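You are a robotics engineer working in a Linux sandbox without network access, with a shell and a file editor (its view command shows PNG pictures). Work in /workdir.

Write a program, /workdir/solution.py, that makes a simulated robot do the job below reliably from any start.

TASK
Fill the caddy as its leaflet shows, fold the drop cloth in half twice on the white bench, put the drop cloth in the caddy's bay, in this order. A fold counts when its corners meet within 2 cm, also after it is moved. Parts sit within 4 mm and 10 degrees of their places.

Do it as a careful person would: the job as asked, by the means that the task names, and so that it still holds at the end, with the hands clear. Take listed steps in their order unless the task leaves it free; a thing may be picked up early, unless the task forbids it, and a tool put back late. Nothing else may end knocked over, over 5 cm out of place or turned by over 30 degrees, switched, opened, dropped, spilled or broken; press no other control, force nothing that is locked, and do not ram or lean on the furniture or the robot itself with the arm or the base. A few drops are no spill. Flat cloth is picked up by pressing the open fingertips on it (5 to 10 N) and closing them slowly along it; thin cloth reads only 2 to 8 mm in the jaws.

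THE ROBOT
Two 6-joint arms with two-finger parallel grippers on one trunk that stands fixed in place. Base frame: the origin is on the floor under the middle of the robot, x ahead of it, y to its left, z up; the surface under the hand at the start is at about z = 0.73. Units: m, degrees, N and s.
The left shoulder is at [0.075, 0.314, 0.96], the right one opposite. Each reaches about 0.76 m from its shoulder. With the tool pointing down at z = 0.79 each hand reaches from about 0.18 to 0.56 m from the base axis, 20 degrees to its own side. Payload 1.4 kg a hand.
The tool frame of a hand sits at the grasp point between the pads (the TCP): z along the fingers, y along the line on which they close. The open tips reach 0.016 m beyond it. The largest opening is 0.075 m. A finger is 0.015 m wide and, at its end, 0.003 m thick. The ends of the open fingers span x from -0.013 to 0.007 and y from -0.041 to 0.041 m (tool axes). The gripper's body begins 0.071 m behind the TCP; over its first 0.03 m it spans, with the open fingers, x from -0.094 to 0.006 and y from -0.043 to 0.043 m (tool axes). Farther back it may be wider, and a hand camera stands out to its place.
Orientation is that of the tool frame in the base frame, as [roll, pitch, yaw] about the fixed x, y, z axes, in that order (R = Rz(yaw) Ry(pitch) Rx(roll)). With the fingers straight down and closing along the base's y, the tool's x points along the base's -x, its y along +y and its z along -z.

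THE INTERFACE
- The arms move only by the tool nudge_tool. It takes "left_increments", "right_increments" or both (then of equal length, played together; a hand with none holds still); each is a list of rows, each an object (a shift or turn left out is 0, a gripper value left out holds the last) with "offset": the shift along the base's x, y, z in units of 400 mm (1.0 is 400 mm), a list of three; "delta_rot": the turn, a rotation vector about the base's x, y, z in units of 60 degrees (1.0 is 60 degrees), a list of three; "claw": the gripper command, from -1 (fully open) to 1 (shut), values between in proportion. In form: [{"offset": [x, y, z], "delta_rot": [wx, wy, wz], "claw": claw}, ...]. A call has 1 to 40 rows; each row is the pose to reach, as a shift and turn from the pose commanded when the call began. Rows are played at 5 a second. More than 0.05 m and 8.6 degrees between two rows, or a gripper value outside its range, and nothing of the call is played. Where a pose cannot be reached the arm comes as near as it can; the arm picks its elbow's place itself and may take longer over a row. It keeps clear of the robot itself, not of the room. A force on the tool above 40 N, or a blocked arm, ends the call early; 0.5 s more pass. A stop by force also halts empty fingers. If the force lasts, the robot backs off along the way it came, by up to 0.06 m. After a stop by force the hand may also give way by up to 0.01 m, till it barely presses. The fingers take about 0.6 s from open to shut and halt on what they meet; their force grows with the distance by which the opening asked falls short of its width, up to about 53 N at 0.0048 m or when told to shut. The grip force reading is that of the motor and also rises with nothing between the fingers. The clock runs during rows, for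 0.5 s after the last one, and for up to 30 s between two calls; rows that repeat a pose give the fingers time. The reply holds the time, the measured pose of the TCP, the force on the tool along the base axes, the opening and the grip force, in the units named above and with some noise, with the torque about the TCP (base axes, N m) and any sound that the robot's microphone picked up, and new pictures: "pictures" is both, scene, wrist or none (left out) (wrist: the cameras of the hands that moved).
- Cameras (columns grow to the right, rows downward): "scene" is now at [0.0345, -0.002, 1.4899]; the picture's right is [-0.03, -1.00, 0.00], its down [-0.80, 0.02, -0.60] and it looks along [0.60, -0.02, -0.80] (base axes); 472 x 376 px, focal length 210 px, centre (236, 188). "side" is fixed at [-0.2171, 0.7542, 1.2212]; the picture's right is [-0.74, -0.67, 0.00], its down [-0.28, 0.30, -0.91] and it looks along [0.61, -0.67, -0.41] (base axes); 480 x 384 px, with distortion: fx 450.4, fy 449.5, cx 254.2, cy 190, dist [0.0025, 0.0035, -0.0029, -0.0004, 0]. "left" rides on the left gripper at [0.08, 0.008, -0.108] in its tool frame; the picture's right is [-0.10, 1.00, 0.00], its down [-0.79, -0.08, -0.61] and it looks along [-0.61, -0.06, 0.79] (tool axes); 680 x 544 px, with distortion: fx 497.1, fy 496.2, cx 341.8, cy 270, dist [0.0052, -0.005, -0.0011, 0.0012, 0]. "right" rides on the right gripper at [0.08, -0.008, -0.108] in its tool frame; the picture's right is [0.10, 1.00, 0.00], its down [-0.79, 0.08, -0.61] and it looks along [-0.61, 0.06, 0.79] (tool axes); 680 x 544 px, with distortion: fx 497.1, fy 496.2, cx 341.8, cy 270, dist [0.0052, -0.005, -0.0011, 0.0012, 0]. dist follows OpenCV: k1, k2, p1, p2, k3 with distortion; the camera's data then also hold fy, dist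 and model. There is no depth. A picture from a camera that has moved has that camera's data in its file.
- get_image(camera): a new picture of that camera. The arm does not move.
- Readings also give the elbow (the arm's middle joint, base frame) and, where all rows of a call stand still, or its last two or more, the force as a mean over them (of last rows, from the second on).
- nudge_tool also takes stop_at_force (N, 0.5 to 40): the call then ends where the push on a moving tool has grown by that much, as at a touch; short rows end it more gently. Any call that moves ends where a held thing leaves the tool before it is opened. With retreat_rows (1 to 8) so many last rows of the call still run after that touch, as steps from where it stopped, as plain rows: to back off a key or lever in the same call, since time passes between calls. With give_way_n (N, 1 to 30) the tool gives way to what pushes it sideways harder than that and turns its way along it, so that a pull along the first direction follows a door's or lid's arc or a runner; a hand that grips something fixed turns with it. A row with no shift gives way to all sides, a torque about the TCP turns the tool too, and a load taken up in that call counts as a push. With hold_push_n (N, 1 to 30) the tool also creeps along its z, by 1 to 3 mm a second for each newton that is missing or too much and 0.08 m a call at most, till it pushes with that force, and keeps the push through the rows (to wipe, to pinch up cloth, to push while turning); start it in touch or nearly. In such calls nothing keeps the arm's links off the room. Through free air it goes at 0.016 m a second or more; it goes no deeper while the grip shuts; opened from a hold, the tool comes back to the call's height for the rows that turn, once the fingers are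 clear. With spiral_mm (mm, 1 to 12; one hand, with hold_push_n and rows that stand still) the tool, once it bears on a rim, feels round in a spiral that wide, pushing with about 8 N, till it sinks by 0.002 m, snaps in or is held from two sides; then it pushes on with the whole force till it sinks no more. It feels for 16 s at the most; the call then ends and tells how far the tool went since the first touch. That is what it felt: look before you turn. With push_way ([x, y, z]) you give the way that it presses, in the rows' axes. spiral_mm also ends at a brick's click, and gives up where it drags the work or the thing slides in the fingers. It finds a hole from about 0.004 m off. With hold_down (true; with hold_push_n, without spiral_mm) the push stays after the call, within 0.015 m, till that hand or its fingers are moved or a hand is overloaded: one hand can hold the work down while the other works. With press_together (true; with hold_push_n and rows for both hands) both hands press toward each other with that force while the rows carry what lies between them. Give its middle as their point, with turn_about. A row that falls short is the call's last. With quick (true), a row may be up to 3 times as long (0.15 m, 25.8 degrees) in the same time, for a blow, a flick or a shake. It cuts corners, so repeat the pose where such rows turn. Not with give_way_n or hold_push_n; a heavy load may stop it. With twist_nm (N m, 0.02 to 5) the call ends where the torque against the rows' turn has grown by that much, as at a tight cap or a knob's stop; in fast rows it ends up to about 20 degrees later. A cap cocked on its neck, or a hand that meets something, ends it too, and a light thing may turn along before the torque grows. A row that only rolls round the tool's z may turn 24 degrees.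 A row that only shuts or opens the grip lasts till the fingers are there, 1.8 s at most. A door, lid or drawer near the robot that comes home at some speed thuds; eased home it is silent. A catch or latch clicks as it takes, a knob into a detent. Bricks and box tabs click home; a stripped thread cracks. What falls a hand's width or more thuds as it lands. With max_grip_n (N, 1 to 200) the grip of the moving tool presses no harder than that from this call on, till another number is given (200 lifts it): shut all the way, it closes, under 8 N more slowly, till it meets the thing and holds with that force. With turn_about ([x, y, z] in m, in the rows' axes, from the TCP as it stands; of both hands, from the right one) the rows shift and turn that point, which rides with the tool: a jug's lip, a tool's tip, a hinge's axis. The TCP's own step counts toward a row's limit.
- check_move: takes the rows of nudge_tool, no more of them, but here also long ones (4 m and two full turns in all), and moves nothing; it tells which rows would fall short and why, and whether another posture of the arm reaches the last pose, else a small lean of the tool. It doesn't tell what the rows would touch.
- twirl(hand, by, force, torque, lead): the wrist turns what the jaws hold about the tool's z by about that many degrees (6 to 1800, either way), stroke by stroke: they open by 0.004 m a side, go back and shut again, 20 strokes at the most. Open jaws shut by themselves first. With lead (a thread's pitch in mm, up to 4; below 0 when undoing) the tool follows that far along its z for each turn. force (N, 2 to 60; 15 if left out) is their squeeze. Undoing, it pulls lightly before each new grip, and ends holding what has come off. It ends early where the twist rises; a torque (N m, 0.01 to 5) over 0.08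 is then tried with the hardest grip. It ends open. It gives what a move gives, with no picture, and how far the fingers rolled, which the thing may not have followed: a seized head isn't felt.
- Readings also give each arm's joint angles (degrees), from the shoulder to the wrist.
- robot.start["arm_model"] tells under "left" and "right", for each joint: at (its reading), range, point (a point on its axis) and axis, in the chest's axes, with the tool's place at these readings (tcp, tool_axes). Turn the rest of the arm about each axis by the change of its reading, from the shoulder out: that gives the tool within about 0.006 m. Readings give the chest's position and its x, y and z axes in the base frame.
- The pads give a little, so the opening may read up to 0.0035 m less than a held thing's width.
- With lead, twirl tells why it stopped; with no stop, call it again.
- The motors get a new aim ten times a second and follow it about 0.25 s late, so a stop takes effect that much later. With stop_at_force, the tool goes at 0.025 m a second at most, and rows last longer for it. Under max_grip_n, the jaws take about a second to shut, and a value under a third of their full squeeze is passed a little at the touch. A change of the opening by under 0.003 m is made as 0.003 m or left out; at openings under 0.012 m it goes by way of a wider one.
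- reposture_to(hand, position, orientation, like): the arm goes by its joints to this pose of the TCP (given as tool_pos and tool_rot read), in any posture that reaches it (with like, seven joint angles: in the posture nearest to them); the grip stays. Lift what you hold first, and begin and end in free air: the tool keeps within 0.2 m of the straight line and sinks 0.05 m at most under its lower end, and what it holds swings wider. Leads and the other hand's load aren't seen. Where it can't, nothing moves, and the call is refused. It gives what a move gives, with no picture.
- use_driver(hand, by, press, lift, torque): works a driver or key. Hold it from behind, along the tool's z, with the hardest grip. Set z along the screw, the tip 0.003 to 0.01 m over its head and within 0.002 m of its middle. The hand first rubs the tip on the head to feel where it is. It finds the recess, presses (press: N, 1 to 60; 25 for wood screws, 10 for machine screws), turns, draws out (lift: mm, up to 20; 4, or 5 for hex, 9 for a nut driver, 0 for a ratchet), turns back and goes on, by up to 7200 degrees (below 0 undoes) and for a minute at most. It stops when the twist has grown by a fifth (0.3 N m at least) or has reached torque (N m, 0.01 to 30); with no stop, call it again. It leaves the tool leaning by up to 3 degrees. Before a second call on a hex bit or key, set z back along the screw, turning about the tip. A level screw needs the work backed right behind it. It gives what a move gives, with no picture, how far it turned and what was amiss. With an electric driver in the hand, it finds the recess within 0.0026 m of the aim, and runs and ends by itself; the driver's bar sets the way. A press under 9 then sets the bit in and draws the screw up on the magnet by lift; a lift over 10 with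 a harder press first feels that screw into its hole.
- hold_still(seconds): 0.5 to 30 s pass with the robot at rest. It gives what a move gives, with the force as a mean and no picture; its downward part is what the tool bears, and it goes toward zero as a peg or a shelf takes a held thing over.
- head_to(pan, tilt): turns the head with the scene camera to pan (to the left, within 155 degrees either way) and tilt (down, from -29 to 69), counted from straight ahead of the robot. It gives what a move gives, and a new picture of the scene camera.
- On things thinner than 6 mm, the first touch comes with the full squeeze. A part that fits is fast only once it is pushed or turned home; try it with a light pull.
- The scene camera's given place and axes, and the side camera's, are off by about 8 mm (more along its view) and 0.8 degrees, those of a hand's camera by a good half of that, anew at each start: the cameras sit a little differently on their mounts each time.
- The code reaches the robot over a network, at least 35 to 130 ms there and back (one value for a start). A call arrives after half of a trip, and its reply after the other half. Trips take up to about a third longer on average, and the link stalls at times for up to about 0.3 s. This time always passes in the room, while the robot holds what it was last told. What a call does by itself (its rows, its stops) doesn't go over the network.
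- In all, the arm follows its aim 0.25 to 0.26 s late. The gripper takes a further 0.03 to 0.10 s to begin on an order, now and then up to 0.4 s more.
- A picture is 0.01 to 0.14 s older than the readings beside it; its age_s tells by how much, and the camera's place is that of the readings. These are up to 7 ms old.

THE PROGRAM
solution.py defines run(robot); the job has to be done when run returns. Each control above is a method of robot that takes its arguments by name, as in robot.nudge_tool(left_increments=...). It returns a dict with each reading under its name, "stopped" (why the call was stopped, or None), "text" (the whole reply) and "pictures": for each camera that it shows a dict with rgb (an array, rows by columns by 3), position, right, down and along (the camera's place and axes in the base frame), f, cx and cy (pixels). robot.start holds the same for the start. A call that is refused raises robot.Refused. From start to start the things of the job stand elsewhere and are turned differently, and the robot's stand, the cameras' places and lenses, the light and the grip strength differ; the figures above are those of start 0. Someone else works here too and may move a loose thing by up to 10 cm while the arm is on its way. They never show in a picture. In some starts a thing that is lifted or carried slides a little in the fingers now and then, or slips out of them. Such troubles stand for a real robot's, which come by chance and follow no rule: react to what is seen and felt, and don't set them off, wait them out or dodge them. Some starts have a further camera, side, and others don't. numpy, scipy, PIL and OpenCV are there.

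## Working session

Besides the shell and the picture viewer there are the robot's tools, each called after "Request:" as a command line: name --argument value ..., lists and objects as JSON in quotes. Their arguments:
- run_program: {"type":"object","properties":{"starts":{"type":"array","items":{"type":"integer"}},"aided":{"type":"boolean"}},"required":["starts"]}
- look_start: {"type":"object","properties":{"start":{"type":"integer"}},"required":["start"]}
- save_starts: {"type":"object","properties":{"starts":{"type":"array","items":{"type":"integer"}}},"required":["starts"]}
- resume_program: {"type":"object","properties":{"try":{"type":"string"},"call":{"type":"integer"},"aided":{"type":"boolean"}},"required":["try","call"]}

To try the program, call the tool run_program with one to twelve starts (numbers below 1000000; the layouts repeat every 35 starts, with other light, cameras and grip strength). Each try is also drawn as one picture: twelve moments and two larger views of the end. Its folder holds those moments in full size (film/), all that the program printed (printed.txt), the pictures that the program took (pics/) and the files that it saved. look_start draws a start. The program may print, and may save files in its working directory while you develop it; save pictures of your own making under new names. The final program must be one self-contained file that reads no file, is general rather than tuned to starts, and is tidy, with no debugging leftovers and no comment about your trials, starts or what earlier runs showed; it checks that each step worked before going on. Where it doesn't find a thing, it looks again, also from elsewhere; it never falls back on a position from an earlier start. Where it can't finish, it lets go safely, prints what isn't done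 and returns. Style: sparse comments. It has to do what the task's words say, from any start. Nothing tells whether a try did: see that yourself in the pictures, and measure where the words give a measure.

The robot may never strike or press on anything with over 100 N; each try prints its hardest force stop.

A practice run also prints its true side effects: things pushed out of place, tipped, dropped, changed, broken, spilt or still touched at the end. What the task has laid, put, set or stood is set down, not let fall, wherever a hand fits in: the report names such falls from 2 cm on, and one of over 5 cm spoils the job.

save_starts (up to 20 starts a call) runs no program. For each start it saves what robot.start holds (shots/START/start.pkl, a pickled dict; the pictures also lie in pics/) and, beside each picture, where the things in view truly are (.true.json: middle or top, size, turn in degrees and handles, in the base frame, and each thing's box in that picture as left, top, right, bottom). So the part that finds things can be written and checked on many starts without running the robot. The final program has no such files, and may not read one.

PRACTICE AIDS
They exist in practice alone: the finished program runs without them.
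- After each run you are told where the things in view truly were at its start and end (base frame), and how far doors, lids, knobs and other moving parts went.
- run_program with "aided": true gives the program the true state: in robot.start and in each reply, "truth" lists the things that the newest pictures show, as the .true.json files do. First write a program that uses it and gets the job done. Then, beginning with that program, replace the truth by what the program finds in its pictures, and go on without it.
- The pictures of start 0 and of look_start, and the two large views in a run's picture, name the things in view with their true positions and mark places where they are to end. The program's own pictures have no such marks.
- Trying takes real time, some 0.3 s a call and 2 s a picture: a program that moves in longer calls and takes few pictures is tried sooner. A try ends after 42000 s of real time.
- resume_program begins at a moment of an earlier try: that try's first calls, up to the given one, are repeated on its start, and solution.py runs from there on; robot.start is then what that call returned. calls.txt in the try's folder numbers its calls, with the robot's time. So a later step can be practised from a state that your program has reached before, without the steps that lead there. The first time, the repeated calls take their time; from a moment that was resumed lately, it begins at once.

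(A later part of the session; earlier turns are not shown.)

Request:
run_program --starts '[1,2,3,5,7,8,10,12,13,15,16,19]' --aided true

```text
start 1: the program ran to its end; ended at 186 s after 117 calls; force stops 1, the hardest at 54 N; side effects: none; picture: runs/032_start1/film.png
truly, at the start (base frame, m): paint caddy middle [0.388, -0.405, 0.748], turned -81.0 degrees; red paint pot middle [0.282, 0.275, 0.764], turned -7.0 degrees; yellow paint pot middle [0.55, 0.272, 0.745], turned 87.0 degrees; green paint pot middle [0.23, 0.196, 0.764], turned 110.0 degrees; blue paint pot middle [0.359, 0.35, 0.752], turned -53.0 degrees; black paint pot middle [0.302, 0.342, 0.752], turned 129.0 degrees; stencil brush middle [0.475, 0.298, 0.791], turned -90.0 degrees; stencil brush middle [0.475, 0.246, 0.791], turned -90.0 degrees; stencil brush middle [0.475, 0.194, 0.791], turned -90.0 degrees; drop cloth middle [0.395, -0.02, 0.731], its own corners [[0.195, 0.127, 0.731], [0.197, -0.168, 0.731], [0.593, -0.166, 0.731], [0.593, 0.125, 0.731]], 99% lying open; white bench top [0.495, -0.27, 0.73], turned -90.0 degrees; caddy's bay top [0.442, -0.397, 0.736], turned -81.0 degrees; brown project board middle [0.37, 0.245, 0.745], turned -90.0 degrees; paint caddy leaflet middle [0.714, -0.039, 0.863], turned -90.0 degrees
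truly, at the end (base frame, m): paint caddy middle [0.388, -0.405, 0.748], turned -81.0 degrees; red paint pot middle [0.282, 0.275, 0.764], turned -7.0 degrees; yellow paint pot middle [0.55, 0.272, 0.745], turned 87.0 degrees; green paint pot middle [0.23, 0.196, 0.764], turned 110.0 degrees; blue paint pot middle [0.359, 0.35, 0.752], turned -53.0 degrees; black paint pot middle [0.302, 0.342, 0.752], turned 129.0 degrees; stencil brush middle [0.475, 0.298, 0.791], turned -90.0 degrees; stencil brush middle [0.475, 0.246, 0.791], turned -90.0 degrees; stencil brush middle [0.475, 0.194, 0.791], turned -90.0 degrees; drop cloth middle [0.445, 0.013, 0.734], its own corners [[0.35, -0.043, 0.731], [0.344, -0.041, 0.736], [0.35, -0.059, 0.737], [0.349, -0.058, 0.731]], 27% lying open; white bench top [0.495, -0.27, 0.73], turned -90.0 degrees; brown project board middle [0.37, 0.245, 0.745], turned -90.0 degrees; tile collage leaflet middle [0.564, 0.03, 0.508], turned -90.0 degrees; paint caddy leaflet middle [0.714, -0.039, 0.863], turned -90.0 degrees

start 2: the program ran to its end; ended at 181 s after 114 calls; force stops 1, the hardest at 40 N; side effects: drop cloth is still touched; picture: runs/032_start2/film.png
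truly, at the start (base frame, m): paint caddy middle [0.532, -0.352, 0.748], turned -73.0 degrees; red paint pot middle [0.638, 0.333, 0.745], turned 95.0 degrees; yellow paint pot middle [0.51, 0.31, 0.764], turned 71.0 degrees; green paint pot middle [0.354, 0.388, 0.745], turned 7.0 degrees; blue paint pot middle [0.295, 0.261, 0.752], turned -104.0 degrees; white paint pot middle [0.542, 0.205, 0.752], turned -159.0 degrees; black paint pot middle [0.552, 0.422, 0.752], turned 22.0 degrees; stencil brush middle [0.557, 0.351, 0.791], turned -84.0 degrees; stencil brush middle [0.563, 0.3, 0.791], turned -84.0 degrees; stencil brush middle [0.568, 0.248, 0.791], turned -84.0 degrees; drop cloth middle [0.445, 0.03, 0.731], its own corners [[0.245, 0.177, 0.731], [0.247, -0.118, 0.731], [0.643, -0.116, 0.731], [0.643, 0.175, 0.731]], 99% lying open; white bench top [0.545, -0.22, 0.73], turned -90.0 degrees; caddy's bay top [0.585, -0.336, 0.736], turned -73.0 degrees; brown project board middle [0.459, 0.288, 0.745], turned -84.0 degrees
truly, at the end (base frame, m): paint caddy middle [0.532, -0.352, 0.748], turned -73.0 degrees; red paint pot middle [0.638, 0.333, 0.745], turned 95.0 degrees; yellow paint pot middle [0.51, 0.31, 0.764], turned 71.0 degrees; green paint pot middle [0.354, 0.388, 0.745], turned 7.0 degrees; blue paint pot middle [0.295, 0.261, 0.752], turned -104.0 degrees; white paint pot middle [0.542, 0.205, 0.752], turned -159.0 degrees; black paint pot middle [0.552, 0.422, 0.752], turned 22.0 degrees; stencil brush middle [0.557, 0.351, 0.791], turned -84.0 degrees; stencil brush middle [0.563, 0.3, 0.791], turned -84.0 degrees; stencil brush middle [0.568, 0.248, 0.791], turned -84.0 degrees; drop cloth middle [0.474, 0.007, 0.74], its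 own corners [[0.344, -0.001, 0.731], [0.347, 0.0, 0.733], [0.404, -0.073, 0.734], [0.439, 0.017, 0.731]], 30% lying open; white bench top [0.545, -0.22, 0.73], turned -90.0 degrees; brown project board middle [0.459, 0.288, 0.745], turned -84.0 degrees; paint caddy leaflet middle [0.76, 0.082, 0.863], turned -90.0 degrees; tile collage leaflet middle [0.614, 0.08, 0.508], turned -90.0 degrees

start 3: the program ran to its end; ended at 205 s after 118 calls; force stops 0; side effects: drop cloth is still touched; picture: runs/032_start3/film.png
truly, at the start (base frame, m): paint caddy middle [0.483, -0.323, 0.748], turned 82.0 degrees; red paint pot middle [0.518, 0.361, 0.752], turned 51.0 degrees; yellow paint pot middle [0.646, 0.196, 0.752], turned -145.0 degrees; green paint pot middle [0.62, 0.272, 0.752], turned 55.0 degrees; blue paint pot middle [0.488, 0.179, 0.764], turned -91.0 degrees; white paint pot middle [0.393, 0.356, 0.745], turned 176.0 degrees; black paint pot middle [0.305, 0.362, 0.752], turned -56.0 degrees; stencil brush middle [0.543, 0.273, 0.791], turned -94.0 degrees; stencil brush middle [0.539, 0.221, 0.791], turned -94.0 degrees; stencil brush middle [0.535, 0.169, 0.791], turned -94.0 degrees; drop cloth middle [0.495, -0.02, 0.731], its own corners [[0.295, 0.127, 0.731], [0.297, -0.168, 0.731], [0.693, -0.166, 0.731], [0.693, 0.125, 0.731]], 99% lying open; white bench top [0.595, -0.27, 0.73], turned -90.0 degrees; caddy's bay top [0.428, -0.316, 0.736], turned 82.0 degrees; brown project board middle [0.434, 0.229, 0.745], turned -94.0 degrees
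truly, at the end (base frame, m): paint caddy middle [0.483, -0.323, 0.748], turned 82.0 degrees; red paint pot middle [0.518, 0.361, 0.752], turned 51.0 degrees; yellow paint pot middle [0.646, 0.196, 0.752], turned -145.0 degrees; green paint pot middle [0.62, 0.272, 0.752], turned 55.0 degrees; blue paint pot middle [0.488, 0.179, 0.764], turned -91.0 degrees; white paint pot middle [0.393, 0.356, 0.745], turned 176.0 degrees; black paint pot middle [0.305, 0.362, 0.752], turned -56.0 degrees; stencil brush middle [0.543, 0.273, 0.791], turned -94.0 degrees; stencil brush middle [0.539, 0.221, 0.791], turned -94.0 degrees; stencil brush middle [0.535, 0.169, 0.791], turned -94.0 degrees; drop cloth middle [0.461, 0.045, 0.734], its own corners [[0.363, -0.001, 0.731], [0.35, 0.002, 0.736], [0.352, -0.01, 0.735], [0.362, -0.01, 0.733]], 27% lying open; white bench top [0.595, -0.27, 0.73], turned -90.0 degrees; brown project board middle [0.434, 0.229, 0.745], turned -94.0 degrees; tile collage leaflet middle [0.664, 0.03, 0.508], turned -90.0 degrees; paint caddy leaflet middle [0.819, 0.039, 0.863], turned -90.0 degrees

start 5: the program ran to its end; ended at 128 s after 82 calls; force stops 0; side effects: drop cloth is still touched; picture: runs/032_start5/film.png
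truly, at the start (base frame, m): paint caddy middle [0.509, -0.343, 0.748], turned 167.0 degrees; red paint pot middle [0.387, 0.524, 0.752], turned 116.0 degrees; yellow paint pot middle [0.31, 0.499, 0.752], turned -164.0 degrees; green paint pot middle [0.612, 0.471, 0.745], turned -72.0 degrees; blue paint pot middle [0.448, 0.435, 0.764], turned 38.0 degrees; white paint pot middle [0.331, 0.28, 0.753], turned -127.0 degrees; black paint pot middle [0.325, 0.405, 0.764], turned 84.0 degrees; stencil brush middle [0.535, 0.432, 0.791], turned -87.0 degrees; stencil brush middle [0.538, 0.38, 0.791], turned -87.0 degrees; stencil brush middle [0.541, 0.328, 0.791], turned -87.0 degrees; drop cloth middle [0.445, 0.13, 0.731], its own corners [[0.245, 0.277, 0.731], [0.247, -0.018, 0.731], [0.643, -0.016, 0.731], [0.643, 0.275, 0.731]], 99% lying open; white bench top [0.545, -0.12, 0.73], turned -90.0 degrees; brown project board middle [0.433, 0.375, 0.745], turned -87.0 degrees
truly, at the end (base frame, m): paint caddy middle [0.509, -0.343, 0.748], turned 167.0 degrees; red paint pot middle [0.387, 0.524, 0.752], turned 116.0 degrees; yellow paint pot middle [0.31, 0.499, 0.752], turned -164.0 degrees; green paint pot middle [0.612, 0.471, 0.745], turned -72.0 degrees; blue paint pot middle [0.448, 0.435, 0.764], turned 38.0 degrees; white paint pot middle [0.415, 0.277, 0.752], turned -80.0 degrees; black paint pot middle [0.325, 0.405, 0.764], turned 84.0 degrees; stencil brush middle [0.535, 0.432, 0.791], turned -87.0 degrees; stencil brush middle [0.538, 0.38, 0.791], turned -87.0 degrees; stencil brush middle [0.541, 0.328, 0.791], turned -87.0 degrees; drop cloth middle [0.402, 0.052, 0.733], its own corners [[0.455, 0.212, 0.733], [0.236, 0.038, 0.733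], [0.235, 0.035, 0.732], [0.456, 0.208, 0.731]], 48% lying open; white bench top [0.545, -0.12, 0.73], turned -90.0 degrees; brown project board middle [0.433, 0.375, 0.745], turned -87.0 degrees; paint caddy leaflet middle [0.765, 0.169, 0.863], turned -90.0 degrees; tile collage leaflet middle [0.614, 0.18, 0.508], turned -90.0 degrees
ERR

start 7: the program ran to its end; ended at 193 s after 126 calls; force stops 0; side effects: drop cloth is still touched; picture: runs/032_start7/film.png
truly, at the start (base frame, m): paint caddy middle [0.419, -0.316, 0.748], turned -94.0 degrees; red paint pot middle [0.333, 0.286, 0.764], turned 71.0 degrees; yellow paint pot middle [0.566, 0.276, 0.752], turned 147.0 degrees; green paint pot middle [0.38, 0.372, 0.752], turned 52.0 degrees; blue paint pot middle [0.483, 0.399, 0.752], turned -45.0 degrees; white paint pot middle [0.235, 0.415, 0.752], turned -143.0 degrees; black paint pot middle [0.268, 0.224, 0.764], turned -127.0 degrees; stencil brush middle [0.469, 0.334, 0.791], turned -85.0 degrees; stencil brush middle [0.474, 0.283, 0.791], turned -85.0 degrees; stencil brush middle [0.479, 0.231, 0.791], turned -85.0 degrees; drop cloth middle [0.431, 0.046, 0.732], its own corners [[0.24, 0.199, 0.75], [0.226, -0.092, 0.731], [0.623, -0.109, 0.731], [0.635, 0.181, 0.731]], 100% lying open; white bench top [0.545, -0.22, 0.73], turned -90.0 degrees; caddy's bay top [0.474, -0.319, 0.736], turned -94.0 degrees; brown project board middle [0.369, 0.273, 0.745], turned -85.0 degrees
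truly, at the end (base frame, m): paint caddy middle [0.419, -0.316, 0.748], turned -94.0 degrees; red paint pot middle [0.333, 0.286, 0.764], turned 71.0 degrees; yellow paint pot middle [0.566, 0.276, 0.752], turned 147.0 degrees; green paint pot middle [0.38, 0.372, 0.752], turned 52.0 degrees; blue paint pot middle [0.483, 0.399, 0.752], turned -45.0 degrees; white paint pot middle [0.235, 0.415, 0.752], turned -143.0 degrees; black paint pot middle [0.268, 0.224, 0.764], turned -127.0 degrees; stencil brush middle [0.469, 0.334, 0.791], turned -85.0 degrees; stencil brush middle [0.474, 0.283, 0.791], turned -85.0 degrees; stencil brush middle [0.479, 0.231, 0.791], turned -85.0 degrees; drop cloth middle [0.461, 0.036, 0.735], its own corners [[0.361, -0.008, 0.731], [0.35, -0.009, 0.737], [0.351, -0.018, 0.736], [0.362, -0.02, 0.732]], 26% lying open; white bench top [0.545, -0.22, 0.73], turned -90.0 degrees; brown project board middle [0.369, 0.273, 0.745], turned -85.0 degrees; paint caddy leaflet middle [0.763, 0.074, 0.863], turned -93.0 degrees; tile collage leaflet middle [0.614, 0.08, 0.508], turned -90.0 degrees

start 8: the program ran to its end; ended at 155 s after 86 calls; force stops 0; side effects: drop cloth is still touched; picture: runs/032_start8/film.png
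truly, at the start (base frame, m): paint caddy middle [0.437, -0.273, 0.748], turned -94.0 degrees; red paint pot middle [0.31, 0.425, 0.752], turned -180.0 degrees; yellow paint pot middle [0.407, 0.43, 0.752], turned 80.0 degrees; green paint pot middle [0.593, 0.278, 0.745], turned -83.0 degrees; blue paint pot middle [0.293, 0.256, 0.764], turned 173.0 degrees; white paint pot middle [0.55, 0.4, 0.752], turned -136.0 degrees; black paint pot middle [0.21, 0.289, 0.752], turned -1.0 degrees; stencil brush middle [0.515, 0.341, 0.791], turned -84.0 degrees; stencil brush middle [0.521, 0.29, 0.791], turned -84.0 degrees; stencil brush middle [0.526, 0.238, 0.791], turned -84.0 degrees; drop cloth middle [0.445, 0.049, 0.731], its own corners [[0.236, 0.182, 0.731], [0.257, -0.112, 0.731], [0.653, -0.083, 0.731], [0.632, 0.206, 0.731]], 100% lying open; caddy's bay top [0.492, -0.277, 0.736], turned -94.0 degrees; brown project board middle [0.416, 0.279, 0.745], turned -84.0 degrees
truly, at the end (base frame, m): paint caddy middle [0.437, -0.273, 0.748], turned -94.0 degrees; red paint pot middle [0.31, 0.425, 0.752], turned -180.0 degrees; yellow paint pot middle [0.407, 0.43, 0.752], turned 80.0 degrees; green paint pot middle [0.593, 0.278, 0.745], turned -83.0 degrees; blue paint pot middle [0.293, 0.256, 0.764], turned 173.0 degrees; white paint pot middle [0.55, 0.4, 0.752], turned -136.0 degrees; black paint pot middle [0.21, 0.289, 0.752], turned -1.0 degrees; stencil brush middle [0.515, 0.341, 0.791], turned -84.0 degrees; stencil brush middle [0.521, 0.29, 0.791], turned -84.0 degrees; stencil brush middle [0.526, 0.238, 0.791], turned -84.0 degrees; drop cloth middle [0.475, 0.002, 0.741], its own corners [[0.358, -0.009, 0.731], [0.341, -0.03, 0.733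], [0.456, -0.122, 0.734], [0.434, -0.024, 0.731]], 33% lying open; brown project board middle [0.416, 0.279, 0.745], turned -84.0 degrees; paint caddy leaflet middle [0.773, 0.022, 0.863], turned -89.0 degrees

start 10: the program ran to its end; ended at 199 s after 113 calls; force stops 0; side effects: drop cloth is still touched; picture: runs/032_start10/film.png
truly, at the start (base frame, m): paint caddy middle [0.422, -0.251, 0.748], turned -87.0 degrees; red paint pot middle [0.428, 0.433, 0.752], turned -69.0 degrees; yellow paint pot middle [0.332, 0.404, 0.752], turned 116.0 degrees; green paint pot middle [0.455, 0.204, 0.764], turned -52.0 degrees; blue paint pot middle [0.587, 0.3, 0.752], turned 168.0 degrees; white paint pot middle [0.597, 0.213, 0.745], turned 92.0 degrees; black paint pot middle [0.214, 0.221, 0.745], turned -87.0 degrees; stencil brush middle [0.509, 0.325, 0.791], turned -90.0 degrees; stencil brush middle [0.509, 0.273, 0.791], turned -90.0 degrees; stencil brush middle [0.51, 0.221, 0.791], turned -90.0 degrees; drop cloth middle [0.456, 0.039, 0.731], its own corners [[0.262, 0.194, 0.732], [0.252, -0.101, 0.731], [0.648, -0.114, 0.731], [0.661, 0.171, 0.734]], 100% lying open; caddy's bay top [0.477, -0.248, 0.736], turned -87.0 degrees; brown project board middle [0.404, 0.273, 0.745], turned -90.0 degrees
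truly, at the end (base frame, m): paint caddy middle [0.422, -0.251, 0.748], turned -87.0 degrees; red paint pot middle [0.428, 0.433, 0.752], turned -69.0 degrees; yellow paint pot middle [0.332, 0.404, 0.752], turned 116.0 degrees; green paint pot middle [0.455, 0.204, 0.764], turned -52.0 degrees; blue paint pot middle [0.587, 0.3, 0.752], turned 168.0 degrees; white paint pot middle [0.597, 0.213, 0.745], turned 92.0 degrees; black paint pot middle [0.214, 0.221, 0.745], turned -87.0 degrees; stencil brush middle [0.509, 0.325, 0.791], turned -90.0 degrees; stencil brush middle [0.509, 0.273, 0.791], turned -90.0 degrees; stencil brush middle [0.51, 0.221, 0.791], turned -90.0 degrees; drop cloth middle [0.454, 0.024, 0.735], its own corners [[0.352, -0.02, 0.731], [0.343, -0.019, 0.737], [0.347, -0.029, 0.735], [0.351, -0.029, 0.733]], 26% lying open; brown project board middle [0.404, 0.273, 0.745], turned -90.0 degrees; tile collage leaflet middle [0.614, 0.08, 0.508], turned -90.0 degrees; paint caddy leaflet middle [0.76, -0.035, 0.863], turned -87.0 degrees

start 12: the program ran to its end; ended at 182 s after 120 calls; force stops 1, the hardest at 51 N; side effects: none; picture: runs/032_start12/film.png
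truly, at the start (base frame, m): paint caddy middle [0.463, -0.342, 0.748], turned -95.0 degrees; red paint pot middle [0.3, 0.4, 0.752], turned 131.0 degrees; yellow paint pot middle [0.246, 0.281, 0.764], turned 99.0 degrees; green paint pot middle [0.268, 0.222, 0.764], turned -112.0 degrees; blue paint pot middle [0.575, 0.367, 0.752], turned 54.0 degrees; white paint pot middle [0.485, 0.413, 0.752], turned -81.0 degrees; black paint pot middle [0.553, 0.236, 0.752], turned -104.0 degrees; stencil brush middle [0.487, 0.341, 0.791], turned -87.0 degrees; stencil brush middle [0.49, 0.289, 0.791], turned -87.0 degrees; stencil brush middle [0.493, 0.237, 0.791], turned -87.0 degrees; drop cloth middle [0.445, 0.03, 0.731], its own corners [[0.245, 0.177, 0.731], [0.247, -0.118, 0.731], [0.643, -0.116, 0.731], [0.643, 0.175, 0.731]], 99% lying open; white bench top [0.545, -0.22, 0.73], turned -90.0 degrees; caddy's bay top [0.518, -0.347, 0.736], turned -95.0 degrees; brown project board middle [0.385, 0.283, 0.745], turned -87.0 degrees
truly, at the end (base frame, m): paint caddy middle [0.463, -0.342, 0.748], turned -95.0 degrees; red paint pot middle [0.3, 0.4, 0.752], turned 131.0 degrees; yellow paint pot middle [0.246, 0.281, 0.764], turned 99.0 degrees; green paint pot middle [0.268, 0.222, 0.764], turned -112.0 degrees; blue paint pot middle [0.575, 0.367, 0.752], turned 54.0 degrees; white paint pot middle [0.485, 0.413, 0.752], turned -81.0 degrees; black paint pot middle [0.553, 0.236, 0.752], turned -104.0 degrees; stencil brush middle [0.487, 0.341, 0.791], turned -87.0 degrees; stencil brush middle [0.49, 0.289, 0.791], turned -87.0 degrees; stencil brush middle [0.493, 0.237, 0.791], turned -87.0 degrees; drop cloth middle [0.475, -0.008, 0.74],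 its own corners [[0.367, -0.005, 0.731], [0.337, -0.035, 0.731], [0.481, -0.155, 0.733], [0.474, 0.04, 0.731]], 35% lying open; brown project board middle [0.385, 0.283, 0.745], turned -87.0 degrees; tile collage leaflet middle [0.614, 0.08, 0.508], turned -90.0 degrees; paint caddy leaflet middle [0.771, 0.034, 0.863], turned -90.0 degrees

start 13: the program ran to its end; ended at 159 s after 87 calls; force stops 1, the hardest at 40 N; side effects: drop cloth is still touched; picture: runs/032_start13/film.png
truly, at the start (base frame, m): paint caddy middle [0.467, -0.285, 0.748], turned -172.0 degrees; red paint pot middle [0.314, 0.478, 0.752], turned 119.0 degrees; yellow paint pot middle [0.387, 0.371, 0.764], turned -169.0 degrees; green paint pot middle [0.574, 0.453, 0.752], turned -55.0 degrees; blue paint pot middle [0.566, 0.374, 0.752], turned -176.0 degrees; white paint pot middle [0.475, 0.53, 0.752], turned -91.0 degrees; black paint pot middle [0.427, 0.317, 0.764], turned -116.0 degrees; stencil brush middle [0.486, 0.424, 0.791], turned -94.0 degrees; stencil brush middle [0.483, 0.372, 0.791], turned -94.0 degrees; stencil brush middle [0.479, 0.32, 0.791], turned -94.0 degrees; drop cloth middle [0.445, 0.13, 0.731], its own corners [[0.245, 0.277, 0.731], [0.247, -0.018, 0.731], [0.643, -0.016, 0.731], [0.643, 0.275, 0.731]], 99% lying open; white bench top [0.545, -0.12, 0.73], turned -90.0 degrees; caddy's bay top [0.474, -0.34, 0.736], turned -172.0 degrees; brown project board middle [0.378, 0.38, 0.745], turned -94.0 degrees
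truly, at the end (base frame, m): paint caddy middle [0.467, -0.285, 0.748], turned -172.0 degrees; red paint pot middle [0.314, 0.478, 0.752], turned 119.0 degrees; yellow paint pot middle [0.387, 0.371, 0.764], turned -169.0 degrees; green paint pot middle [0.574, 0.453, 0.752], turned -55.0 degrees; blue paint pot middle [0.566, 0.374, 0.752], turned -176.0 degrees; white paint pot middle [0.475, 0.53, 0.752], turned -91.0 degrees; black paint pot middle [0.427, 0.317, 0.764], turned -116.0 degrees; stencil brush middle [0.486, 0.424, 0.791], turned -94.0 degrees; stencil brush middle [0.483, 0.372, 0.791], turned -94.0 degrees; stencil brush middle [0.479, 0.32, 0.791], turned -94.0 degrees; drop cloth middle [0.444, 0.1, 0.734], its own corners [[0.345, 0.043, 0.731], [0.341, 0.049, 0.736], [0.344, 0.034, 0.737], [0.349, 0.039, 0.732]], 26% lying open; white bench top [0.545, -0.12, 0.73], turned -90.0 degrees; caddy's bay top [0.474, -0.34, 0.736], turned -172.0 degrees; brown project board middle [0.378, 0.38, 0.745], turned -94.0 degrees; paint caddy leaflet middle [0.769, 0.144, 0.863], turned -89.0 degrees

start 15: the program ran to its end; ended at 183 s after 102 calls; force stops 0; side effects: drop cloth is still touched; picture: runs/032_start15/film.png
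truly, at the start (base frame, m): paint caddy middle [0.398, -0.405, 0.748], turned 14.0 degrees; red paint pot middle [0.582, 0.341, 0.745], turned 93.0 degrees; yellow paint pot middle [0.458, 0.252, 0.764], turned 102.0 degrees; green paint pot middle [0.354, 0.42, 0.752], turned -46.0 degrees; blue paint pot middle [0.591, 0.286, 0.752], turned 74.0 degrees; white paint pot middle [0.467, 0.431, 0.752], turned -70.0 degrees; black paint pot middle [0.412, 0.223, 0.764], turned -72.0 degrees; stencil brush middle [0.497, 0.347, 0.791], turned -85.0 degrees; stencil brush middle [0.502, 0.295, 0.791], turned -85.0 degrees; stencil brush middle [0.506, 0.243, 0.791], turned -85.0 degrees; drop cloth middle [0.445, 0.03, 0.731], its own corners [[0.245, 0.177, 0.731], [0.247, -0.118, 0.731], [0.643, -0.116, 0.731], [0.643, 0.175, 0.731]], 99% lying open; white bench top [0.545, -0.22, 0.73], turned -90.0 degrees; caddy's bay top [0.385, -0.351, 0.736], turned 14.0 degrees; brown project board middle [0.397, 0.286, 0.745], turned -85.0 degrees
truly, at the end (base frame, m): paint caddy middle [0.398, -0.405, 0.748], turned 14.0 degrees; red paint pot middle [0.582, 0.341, 0.745], turned 93.0 degrees; yellow paint pot middle [0.458, 0.252, 0.764], turned 102.0 degrees; green paint pot middle [0.354, 0.42, 0.752], turned -46.0 degrees; blue paint pot middle [0.591, 0.286, 0.752], turned 74.0 degrees; white paint pot middle [0.467, 0.431, 0.752], turned -70.0 degrees; black paint pot middle [0.412, 0.223, 0.764], turned -72.0 degrees; stencil brush middle [0.497, 0.347, 0.791], turned -85.0 degrees; stencil brush middle [0.502, 0.295, 0.791], turned -85.0 degrees; stencil brush middle [0.506, 0.243, 0.791], turned -85.0 degrees; drop cloth middle [0.45, 0.045, 0.734],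 its own corners [[0.346, 0.005, 0.731], [0.341, -0.004, 0.736], [0.344, -0.007, 0.735], [0.346, -0.007, 0.732]], 26% lying open; white bench top [0.545, -0.22, 0.73], turned -90.0 degrees; brown project board middle [0.397, 0.286, 0.745], turned -85.0 degrees; tile collage leaflet middle [0.614, 0.08, 0.508], turned -90.0 degrees; paint caddy leaflet middle [0.76, 0.026, 0.863], turned -87.0 degrees

start 16: the program ran to its end; ended at 170 s after 97 calls; force stops 1, the hardest at 40 N; side effects: none; picture: runs/032_start16/film.png
truly, at the start (base frame, m): paint caddy middle [0.483, -0.393, 0.748], turned 79.0 degrees; red paint pot middle [0.581, 0.352, 0.752], turned 19.0 degrees; yellow paint pot middle [0.272, 0.334, 0.752], turned 32.0 degrees; green paint pot middle [0.412, 0.368, 0.752], turned 144.0 degrees; blue paint pot middle [0.596, 0.193, 0.752], turned -18.0 degrees; white paint pot middle [0.401, 0.254, 0.764], turned 37.0 degrees; black paint pot middle [0.237, 0.202, 0.764], turned -17.0 degrees; stencil brush middle [0.474, 0.279, 0.791], turned -95.0 degrees; stencil brush middle [0.47, 0.227, 0.791], turned -95.0 degrees; stencil brush middle [0.466, 0.176, 0.791], turned -95.0 degrees; drop cloth middle [0.445, -0.02, 0.731], its own corners [[0.245, 0.127, 0.731], [0.247, -0.168, 0.731], [0.643, -0.166, 0.731], [0.643, 0.125, 0.731]], 99% lying open; white bench top [0.545, -0.27, 0.73], turned -90.0 degrees; caddy's bay top [0.429, -0.383, 0.736], turned 79.0 degrees; brown project board middle [0.365, 0.236, 0.745], turned -95.0 degrees
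truly, at the end (base frame, m): paint caddy middle [0.483, -0.393, 0.748], turned 79.0 degrees; red paint pot middle [0.581, 0.352, 0.752], turned 19.0 degrees; yellow paint pot middle [0.272, 0.334, 0.752], turned 32.0 degrees; green paint pot middle [0.412, 0.368, 0.752], turned 144.0 degrees; blue paint pot middle [0.596, 0.193, 0.752], turned -18.0 degrees; white paint pot middle [0.401, 0.254, 0.764], turned 37.0 degrees; black paint pot middle [0.237, 0.202, 0.764], turned -17.0 degrees; stencil brush middle [0.474, 0.279, 0.791], turned -95.0 degrees; stencil brush middle [0.47, 0.227, 0.791], turned -95.0 degrees; stencil brush middle [0.466, 0.176, 0.791], turned -95.0 degrees; drop cloth middle [0.463, -0.002, 0.738], its own corners [[0.35, -0.02, 0.731], [0.34, -0.049, 0.731], [0.429, -0.13, 0.733], [0.487, 0.029, 0.731]], 34% lying open; white bench top [0.545, -0.27, 0.73], turned -90.0 degrees; caddy's bay top [0.429, -0.383, 0.736], turned 79.0 degrees; brown project board middle [0.365, 0.236, 0.745], turned -95.0 degrees; tile collage leaflet middle [0.614, 0.03, 0.508], turned -90.0 degrees; paint caddy leaflet middle [0.765, 0.046, 0.863], turned -85.0 degrees

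start 19: the program ran to its end; ended at 185 s after 113 calls; force stops 0; side effects: drop cloth is still touched; picture: runs/032_start19/film.png
truly, at the start (base frame, m): paint caddy middle [0.52, -0.419, 0.748], turned 162.0 degrees; red paint pot middle [0.223, 0.27, 0.752], turned 121.0 degrees; yellow paint pot middle [0.344, 0.401, 0.752], turned 54.0 degrees; green paint pot middle [0.578, 0.287, 0.752], turned -173.0 degrees; blue paint pot middle [0.567, 0.359, 0.752], turned 11.0 degrees; white paint pot middle [0.211, 0.216, 0.752], turned 163.0 degrees; black paint pot middle [0.228, 0.353, 0.745], turned -90.0 degrees; stencil brush middle [0.5, 0.352, 0.791], turned -90.0 degrees; stencil brush middle [0.5, 0.3, 0.791], turned -90.0 degrees; stencil brush middle [0.5, 0.248, 0.791], turned -90.0 degrees; drop cloth middle [0.46, 0.03, 0.731], its own corners [[0.257, 0.173, 0.731], [0.265, -0.122, 0.731], [0.661, -0.112, 0.731], [0.655, 0.178, 0.731]], 100% lying open; white bench top [0.545, -0.22, 0.73], turned -90.0 degrees; caddy's bay top [0.503, -0.471, 0.736], turned 162.0 degrees; brown project board middle [0.395, 0.3, 0.745], turned -90.0 degrees
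truly, at the end (base frame, m): paint caddy middle [0.52, -0.419, 0.748], turned 162.0 degrees; red paint pot middle [0.223, 0.27, 0.752], turned 121.0 degrees; yellow paint pot middle [0.344, 0.401, 0.752], turned 54.0 degrees; green paint pot middle [0.578, 0.287, 0.752], turned -173.0 degrees; blue paint pot middle [0.567, 0.359, 0.752], turned 11.0 degrees; white paint pot middle [0.211, 0.216, 0.752], turned 163.0 degrees; black paint pot middle [0.228, 0.353, 0.745], turned -90.0 degrees; stencil brush middle [0.5, 0.352, 0.791], turned -90.0 degrees; stencil brush middle [0.5, 0.3, 0.791], turned -90.0 degrees; stencil brush middle [0.5, 0.248, 0.791], turned -90.0 degrees; drop cloth middle [0.463, 0.018, 0.734], its own corners [[0.359, -0.023, 0.731], [0.356, -0.033, 0.734], [0.358, -0.035, 0.733], [0.358, -0.035, 0.731]], 26% lying open; white bench top [0.545, -0.22, 0.73], turned -90.0 degrees; caddy's bay top [0.503, -0.471, 0.736], turned 162.0 degrees; brown project board middle [0.395, 0.3, 0.745], turned -90.0 degrees; tile collage leaflet middle [0.614, 0.08, 0.508], turned -90.0 degrees; paint caddy leaflet middle [0.77, 0.071, 0.863], turned -92.0 degrees
```

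```bash
cd /workdir; for s in 1 2 3 5 7 8; do echo "== $s"; grep -E ">>|Error|Trouble:|Blocked:|^real" runs/032_start$s/log.txt | grep -v "located Sheet\|carried 3 w \[2\.[0-9],2\.[0-9]\] 29\|carried 12 .* 29" | sed 's/^ *>> //; s/ seen / /; s/ read / r/' | cut -c1-130; done
```

```text
== 1
{'b': 0.038, 'lead': 0.012}
11 t24 set l [0.3,-4.3,1.8] r[1.5,-0.2,1.9] F 8 w 41.9
11 t24 set r [3.1,3.7,2.4] r[2.7,0.3,1.0] F 8 w 41.9
16 t30 set r [-1.5,0.1,2.0] r[-3.3,-2.5,0.9] F 10 w 41.9
22 t37 set r [-2.4,-0.8,2.0] r[-4.0,-3.8,1.1] F 8 w 41.9
28 t44 set r [1.0,0.4,2.1] r[-0.5,-2.7,0.9] F 8 w 41.9
31 t50 pinched w [2.2,2.2] moved [[20,0],[21,-3],[-18,-2],[-20,5]]
38 t67 carried 12 w [2.2,2.2] 300 [[118,94,1],[-117,-90,1],[-117,-94,0],[117,90,-1]] z 1
43 t80 located Half [ 0.3561  0.0738 -0.9165] share 0.87 [[2.0,1.4],[4.3,-2.3],[7.5,-4.7],[4.5,-1.9]] 
51 t97 set l [6.7,-10.4,2.4] r[2.2,0.5,2.3] F 11 w 37.8
51 t97 set r [-5.2,0.3,2.0] r[0.9,0.6,-0.2] F 11 w 44.2
58 t105 set l [6.3,12.5,2.4] r[-5.2,10.4,2.0] F 11 w 37.8
58 t105 set r [-1.5,-1.8,2.4] r[5.5,-1.6,-0.1] F 13 w 44.2
65 t114 set l [-6.4,-2.3,2.6] r[-10.1,-1.2,1.8] F 11 w 37.8
65 t114 set r [-0.5,0.8,2.7] r[6.9,-0.0,0.0] F 14 w 44.2
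70 t120 set l [4.2,3.2,2.4] r[-6.7,-0.7,1.8] F 12 w 37.8
77 t127 set l [-6.9,-7.3,2.6] r[-10.0,-2.5,1.4] F 12 w 37.8
84 t135 set l [-0.9,0.9,2.6] r[-5.6,2.4,1.8] F 12 w 37.8
87 t139 led w [37.8,30.4] moved [[4,1],[8,1],[7,1],[3,0]]
92 t143 set l [-4.3,-9.7,2.5] r[-5.5,1.9,2.1] F 12 w 37.8
97 t151 pinched w [3.8,1.9] moved [[-3,-17],[-9,34],[-7,22],[-2,-14]]
100 t156 carried 3 w [3.8,1.9] 24 [[9,3,-4],[-8,-1,13],[-3,-5,-4],[3,3,-5]] z 10
104 t168 carried 12 w [3.5,1.9] 19 [[1,7,-3],[-4,9,2],[2,-9,3],[1,-7,-3]] z 1
109 t176 bench  w [40.3,24.0] 19 [[2,7,-3],[-4,9,2],[2,-9,3],[1,-8,-3]] z 1
114 t180 again  w [31.7,24.0] 19 [[2,7,-3],[-4,9,2],[2,-9,3],[1,-8,-3]] z 1
117 t186 located Quarter [ 0.3465 -0.0403 -0.1681] share 0.67 [[7.4,2.6],[1.1,3.5],[10.1,-13.2],[9.0,-12.3]] 19
real 1539 sim 186
== 2
{'b': 0.041, 'lead': 0.012}
11 t24 set l [-1.6,-2.1,2.0] r[1.4,0.4,2.2] F 9 w 42.0
11 t24 set r [0.8,3.7,2.5] r[2.6,1.4,0.3] F 8 w 42.0
18 t32 set l [-1.7,-0.1,1.9] r[1.2,3.4,2.3] F 8 w 42.0
18 t32 set r [-1.1,0.7,2.1] r[-0.9,-2.7,0.2] F 8 w 42.0
25 t39 set l [-0.1,-0.9,2.0] r[2.9,2.1,2.4] F 8 w 42.0
25 t39 set r [0.0,-0.0,2.0] r[0.3,-3.6,0.1] F 9 w 42.0
28 t45 pinched w [2.2,2.2] moved [[19,1],[20,-3],[-20,-3],[-22,4]]
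40 t76 located Half [ 0.3691  0.0818 -0.9921] share 0.92 [[4.0,1.0],[7.7,1.7],[12.4,-0.2],[13.8,-0.5]] 
48 t92 set l [3.9,12.7,2.6] r[2.9,2.0,1.9] F 12 w 40.9
48 t92 set r [-7.8,-2.9,2.0] r[1.3,0.3,-0.4] F 11 w 44.2
55 t100 set l [-1.8,2.2,2.5] r[-2.8,-9.7,1.8] F 11 w 40.9
55 t100 set r [-1.1,-0.8,2.1] r[9.9,1.7,-0.5] F 12 w 44.2
62 t108 set l [-2.7,-25.0,2.4] r[-2.4,-14.2,1.5] F 13 w 40.9
69 t116 set l [-0.2,10.6,2.4] r[-1.0,2.7,1.7] F 12 w 40.9
74 t122 set l [0.5,-14.4,2.5] r[0.1,-2.6,1.5] F 12 w 40.9
81 t129 set l [1.4,16.6,2.5] r[0.8,6.8,1.6] F 12 w 40.9
84 t134 led w [40.9,30.8] moved [[4,1],[7,-2],[7,-2],[2,1]]
91 t139 set l [-2.5,0.3,2.3] r[-0.6,-4.2,1.5] F 12 w 40.9
94 t149 pinched w [2.2,2.5] moved [[-11,-35],[-7,22],[2,6],[8,-3]]
97 t154 carried 3 w [2.2,2.5] 133 [[-11,26,5],[-49,9,25],[-17,-38,-14],[78,3,-15]] z 1
101 t164 carried 12 w [2.0,2.5] 97 [[-40,13,-1],[-36,14,2],[21,-59,2],[54,32,-1]] z 1
106 t172 bench  w [40.0,24.4] 97 [[-40,13,-1],[-37,14,1],[21,-59,2],[55,32,-1]] z 1
111 t175 again  w [31.4,24.4] 97 [[-40,13,-1],[-37,14,1],[21,-59,2],[55,32,-1]] z 1
114 t181 located Quarter [ 0.3471 -0.0012 -0.2786] share 0.90 [[0.3,4.0],[2.9,5.8],[78.2,-48.2],[86.4,48.0]] 97
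real 1434 sim 181
== 3
{'b': 0.044, 'lead': 0.012}
11 t32 set l [-2.4,-3.0,1.3] r[-0.9,0.3,1.5] F 12 w 42.1
11 t32 set r [2.0,1.4,1.8] r[-0.5,-1.3,-0.3] F 9 w 42.1
18 t40 set l [1.5,-3.1,1.0] r[3.2,3.7,1.6] F 8 w 42.1
18 t40 set r [-0.0,0.5,1.8] r[-2.9,-2.2,-0.3] F 10 w 41.9
23 t46 set l [-2.1,0.7,0.8] r[-1.5,6.9,1.6] F 10 w 42.1
30 t54 set l [0.5,-0.2,0.9] r[1.0,5.9,1.6] F 9 w 42.1
33 t60 pinched w [2.1,2.1] moved [[19,2],[16,-1],[-22,-4],[-20,3]]
45 t91 located Half [ 0.358   0.0785 -0.914 ] share 0.86 [[7.9,-1.7],[5.3,-1.1],[8.3,-2.2],[11.5,-2.0]] 
53 t108 set l [8.0,1.1,2.3] r[-1.0,1.0,1.3] F 12 w 43.9
53 t108 set r [-5.4,-1.5,2.0] r[0.3,-3.2,-1.9] F 13 w 44.2
60 t117 set l [3.0,1.0,2.3] r[-6.8,0.4,1.0] F 13 w 43.9
60 t117 set r [-1.0,2.9,2.0] r[6.1,1.2,-1.8] F 13 w 44.2
67 t125 set l [-6.1,-3.6,2.5] r[-8.6,-0.7,1.3] F 10 w 43.9
67 t125 set r [-0.5,-1.1,2.1] r[5.7,-3.3,-1.7] F 12 w 44.2
73 t132 set l [-4.7,9.2,2.5] r[-6.2,-0.5,1.0] F 13 w 43.9
78 t138 set l [5.5,-3.2,2.4] r[-2.8,-4.6,1.1] F 14 w 43.9
85 t146 set l [-4.2,-6.1,2.5] r[-6.3,-3.1,1.1] F 11 w 43.9
88 t150 led w [43.9,31.2] moved [[6,1],[4,1],[3,1],[5,1]]
95 t156 set l [-6.2,13.3,2.6] r[-5.2,0.6,1.2] F 10 w 43.9
98 t166 pinched w [3.9,1.8] moved [[-9,-16],[-5,29],[-3,17],[-8,-17]]
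101 t172 carried 3 w [3.9,1.8] 20 [[8,3,-2],[-7,-2,11],[-7,-5,-3],[5,3,-4]] z 16
105 t182 carried 12 w [3.9,1.8] 19 [[5,3,-3],[-7,9,2],[-4,-7,2],[5,-6,-1]] z 1
110 t190 bench  w [40.0,23.9] 19 [[6,4,-3],[-7,9,2],[-4,-6,1],[5,-6,-1]] z 1
115 t200 again  w [6.2,23.9] 18 [[6,3,-3],[-7,8,2],[-4,-5,1],[5,-6,-1]] z 1
118 t205 located Quarter [ 0.342   0.0007 -0.28  ] share 0.83 [[14.4,7.4],[1.1,6.8],[6.3,-4.2],[15.9,-1.5]] 17
real 1580 sim 205
== 5
{'b': 0.038, 'lead': 0.022}
11 t25 set l [-1.0,-3.6,1.9] r[1.8,0.8,2.2] F 11 w 41.9
11 t25 set r [3.3,5.5,1.7] r[0.1,1.1,0.2] F 10 w 41.9
18 t33 set l [0.9,-1.7,1.5] r[3.5,3.4,2.1] F 7 w 41.9
18 t33 set r [-0.2,0.1,1.6] r[-8.3,-9.7,-0.1] F 11 w 41.9
21 t38 pinched w [2.3,2.3] moved [[17,0],[13,-3],[-24,-8],[-22,-1]]
33 t67 located Half [ 0.3494  0.1269 -0.9041] share 0.89 [[1.6,0.5],[4.4,-2.0],[8.2,-3.7],[6.0,-0.4]] 
41 t84 set l [10.4,2.8,2.4] r[0.6,1.3,1.5] F 12 w 38.0
41 t84 set r [-6.1,4.4,2.0] r[2.1,-0.1,-1.7] F 10 w 44.2
48 t91 set l [-0.2,2.0,2.4] r[-8.7,-0.9,1.4] F 11 w 38.0
48 t91 set r [0.1,3.0,2.1] r[9.2,-1.8,-1.2] F 10 w 44.2
55 t99 set l [-1.0,-0.6,2.4] r[-7.9,-3.2,1.4] F 8 w 38.0
55 t99 set r [0.4,-4.4,2.7] r[7.8,-8.3,-1.5] F 12 w 44.2
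62 t107 set r [0.3,-2.0,2.5] r[8.4,-5.7,-1.5] F 10 w 44.2
69 t115 set r [0.4,-1.4,2.5] r[6.9,-5.3,-1.8] F 12 w 44.2
72 t119 led w [38.0,21.1] moved [[12,2],[10,2],[8,2],[9,2]]
77 t123 set l [-14.0,-0.1,2.6] r[-9.1,-3.4,1.0] F 12 w 38.0
80 t128 pinched w [0.0,3.0] moved [[-1,-9],[-4,9],[-4,7],[2,-9]]
<run_path>.Trouble: the fingers get no hold of the cloth
real 1079 sim 128
== 7
{'b': 0.041, 'lead': 0.022}
11 t26 set l [2.3,-0.3,0.4] r[1.3,-1.0,-1.4] F 9 w 41.9
11 t26 set r [2.0,4.6,2.4] r[2.2,1.5,3.4] F 9 w 41.9
18 t34 set l [0.5,-1.0,0.1] r[-0.7,-2.0,-1.7] F 9 w 41.9
18 t34 set r [5.4,5.2,2.6] r[0.0,-3.5,3.5] F 8 w 41.9
25 t41 set r [-1.5,-1.3,2.5] r[-7.0,-10.3,3.1] F 7 w 41.9
31 t48 set r [1.5,0.1,2.7] r[-3.8,-8.4,3.4] F 7 w 41.9
37 t54 set r [0.7,0.1,2.4] r[-4.9,-8.3,3.3] F 9 w 41.9
40 t59 pinched w [2.2,2.2] moved [[20,-1],[13,-1],[-27,-13],[-20,-5]]
47 t76 carried 12 w [2.2,2.2] 301 [[113,100,1],[-114,-94,1],[-113,-99,0],[115,94,-1]] z 1
52 t87 located Half [ 0.3409  0.0786 -0.8854] share 0.94 [[0.4,4.0],[1.9,0.4],[6.4,-1.9],[6.9,2.6]] 
60 t104 set l [4.0,-1.6,2.6] r[-1.3,-2.7,1.2] F 9 w 41.0
60 t104 set r [-5.0,-2.6,2.2] r[1.6,0.0,2.6] F 12 w 44.2
67 t112 set l [-1.6,-1.3,3.1] r[-4.6,0.8,1.2] F 10 w 40.6
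67 t112 set r [-1.5,-2.9,2.6] r[5.6,0.6,3.0] F 14 w 44.2
74 t119 set l [0.2,-2.1,3.0] r[-2.8,1.6,1.4] F 11 w 41.0
74 t119 set r [0.6,2.8,2.5] r[8.3,5.6,2.9] F 11 w 44.2
81 t126 set l [8.2,6.3,2.3] r[-1.8,4.2,0.9] F 12 w 41.0
81 t126 set r [1.0,2.8,2.4] r[8.8,5.0,2.7] F 12 w 44.2
88 t134 set l [-5.9,-1.9,3.0] r[-7.9,-1.1,1.0] F 10 w 41.0
88 t134 set r [-1.0,-3.4,2.3] r[6.9,-0.2,2.7] F 13 w 44.2
95 t141 set l [-2.0,-1.8,3.0] r[-3.8,-0.9,1.1] F 12 w 41.0
95 t141 set r [-0.4,-1.5,2.5] r[7.6,1.9,2.8] F 13 w 44.2
98 t145 led w [41.0,20.2] moved [[11,0],[14,2],[13,1],[8,0]]
103 t150 set l [-5.0,10.0,2.4] r[-0.6,1.9,1.2] F 10 w 41.0
106 t159 pinched w [3.8,1.9] moved [[-5,-16],[-7,21],[-8,19],[-5,-16]]
109 t166 carried 3 w [3.8,1.9] 33 [[12,9,-1],[-14,-10,9],[-2,-3,-4],[5,4,-3]] z 14
113 t176 carried 12 w [3.8,1.9] 18 [[4,8,-3],[-5,3,3],[-4,-7,2],[5,-4,-2]] z 1
118 t183 bench  w [39.7,24.3] 18 [[4,8,-3],[-6,3,3],[-4,-7,1],[6,-4,-2]] z 1
123 t188 again  w [4.2,24.3] 17 [[5,6,-3],[-6,5,3],[-5,-4,2],[6,-6,-2]] z 1
126 t193 located Quarter [ 0.3435  0.0047 -0.334 ] share 0.80 [[12.0,4.3],[2.0,-0.4],[6.0,-8.5],[17.0,-6.7]] 17
real 1573 sim 193
== 8
{'b': 0.044, 'lead': 0.022}
11 t26 set l [1.2,-0.9,1.6] r[-0.6,-0.3,1.0] F 8 w 42.1
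11 t26 set r [6.4,5.2,2.2] r[0.6,-0.8,2.1] F 10 w 42.1
18 t34 set l [0.5,-1.3,1.4] r[-1.1,0.1,1.0] F 9 w 42.1
18 t34 set r [1.9,1.6,2.0] r[-7.0,-5.4,2.1] F 10 w 42.1
24 t41 set r [1.1,0.5,2.1] r[-8.1,-7.7,1.9] F 8 w 42.1
27 t47 pinched w [2.3,2.3] moved [[20,1],[17,-2],[-25,-8],[-20,1]]
34 t65 carried 12 w [2.3,2.3] 301 [[120,90,1],[-121,-85,1],[-121,-90,0],[121,84,-1]] z 1
39 t77 located Half [ 0.3598  0.1104 -0.9495] share 0.87 [[1.8,1.4],[4.3,-2.0],[8.4,-4.9],[7.3,-1.3]] 
47 t95 set l [11.8,2.7,2.4] r[0.7,-1.0,1.9] F 12 w 43.9
47 t95 set r [-5.4,-0.9,2.0] r[1.8,-1.4,0.0] F 12 w 44.2
54 t103 set l [-3.5,-0.3,2.5] r[-10.6,-1.1,1.8] F 11 w 43.9
54 t103 set r [0.2,0.6,2.4] r[6.3,0.2,0.0] F 12 w 44.2
57 t107 led w [43.9,22.3] moved [[7,-1],[13,-1],[12,-1],[5,-1]]
63 t112 set l [-11.7,-4.1,2.5] r[-11.0,-0.8,1.3] F 11 w 43.9
66 t118 pinched w [2.3,1.8] moved [[-7,-20],[-10,20],[-8,13],[-7,-17]]
69 t126 carried 3 w [2.3,1.8] 52 [[18,16,5],[-22,-1,15],[-16,-21,-7],[21,6,-12]] z 6
73 t137 carried 12 w [2.3,1.8] 150 [[-38,39,-1],[-54,17,2],[57,-77,1],[35,21,-1]] z 1
78 t145 bench  w [40.0,23.7] 150 [[-39,37,-1],[-56,16,1],[59,-76,2],[37,22,-1]] z 1
83 t150 again  w [2.1,23.7] 150 [[-39,37,-1],[-56,16,1],[59,-76,2],[37,22,-1]] z 1
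86 t155 located Quarter [ 0.3358 -0.0431 -0.1363] share 0.80 [[16.5,28.8],[2.6,5.6],[129.2,-69.7],[93.9,24.4]] 150
real 1286 sim 155
```

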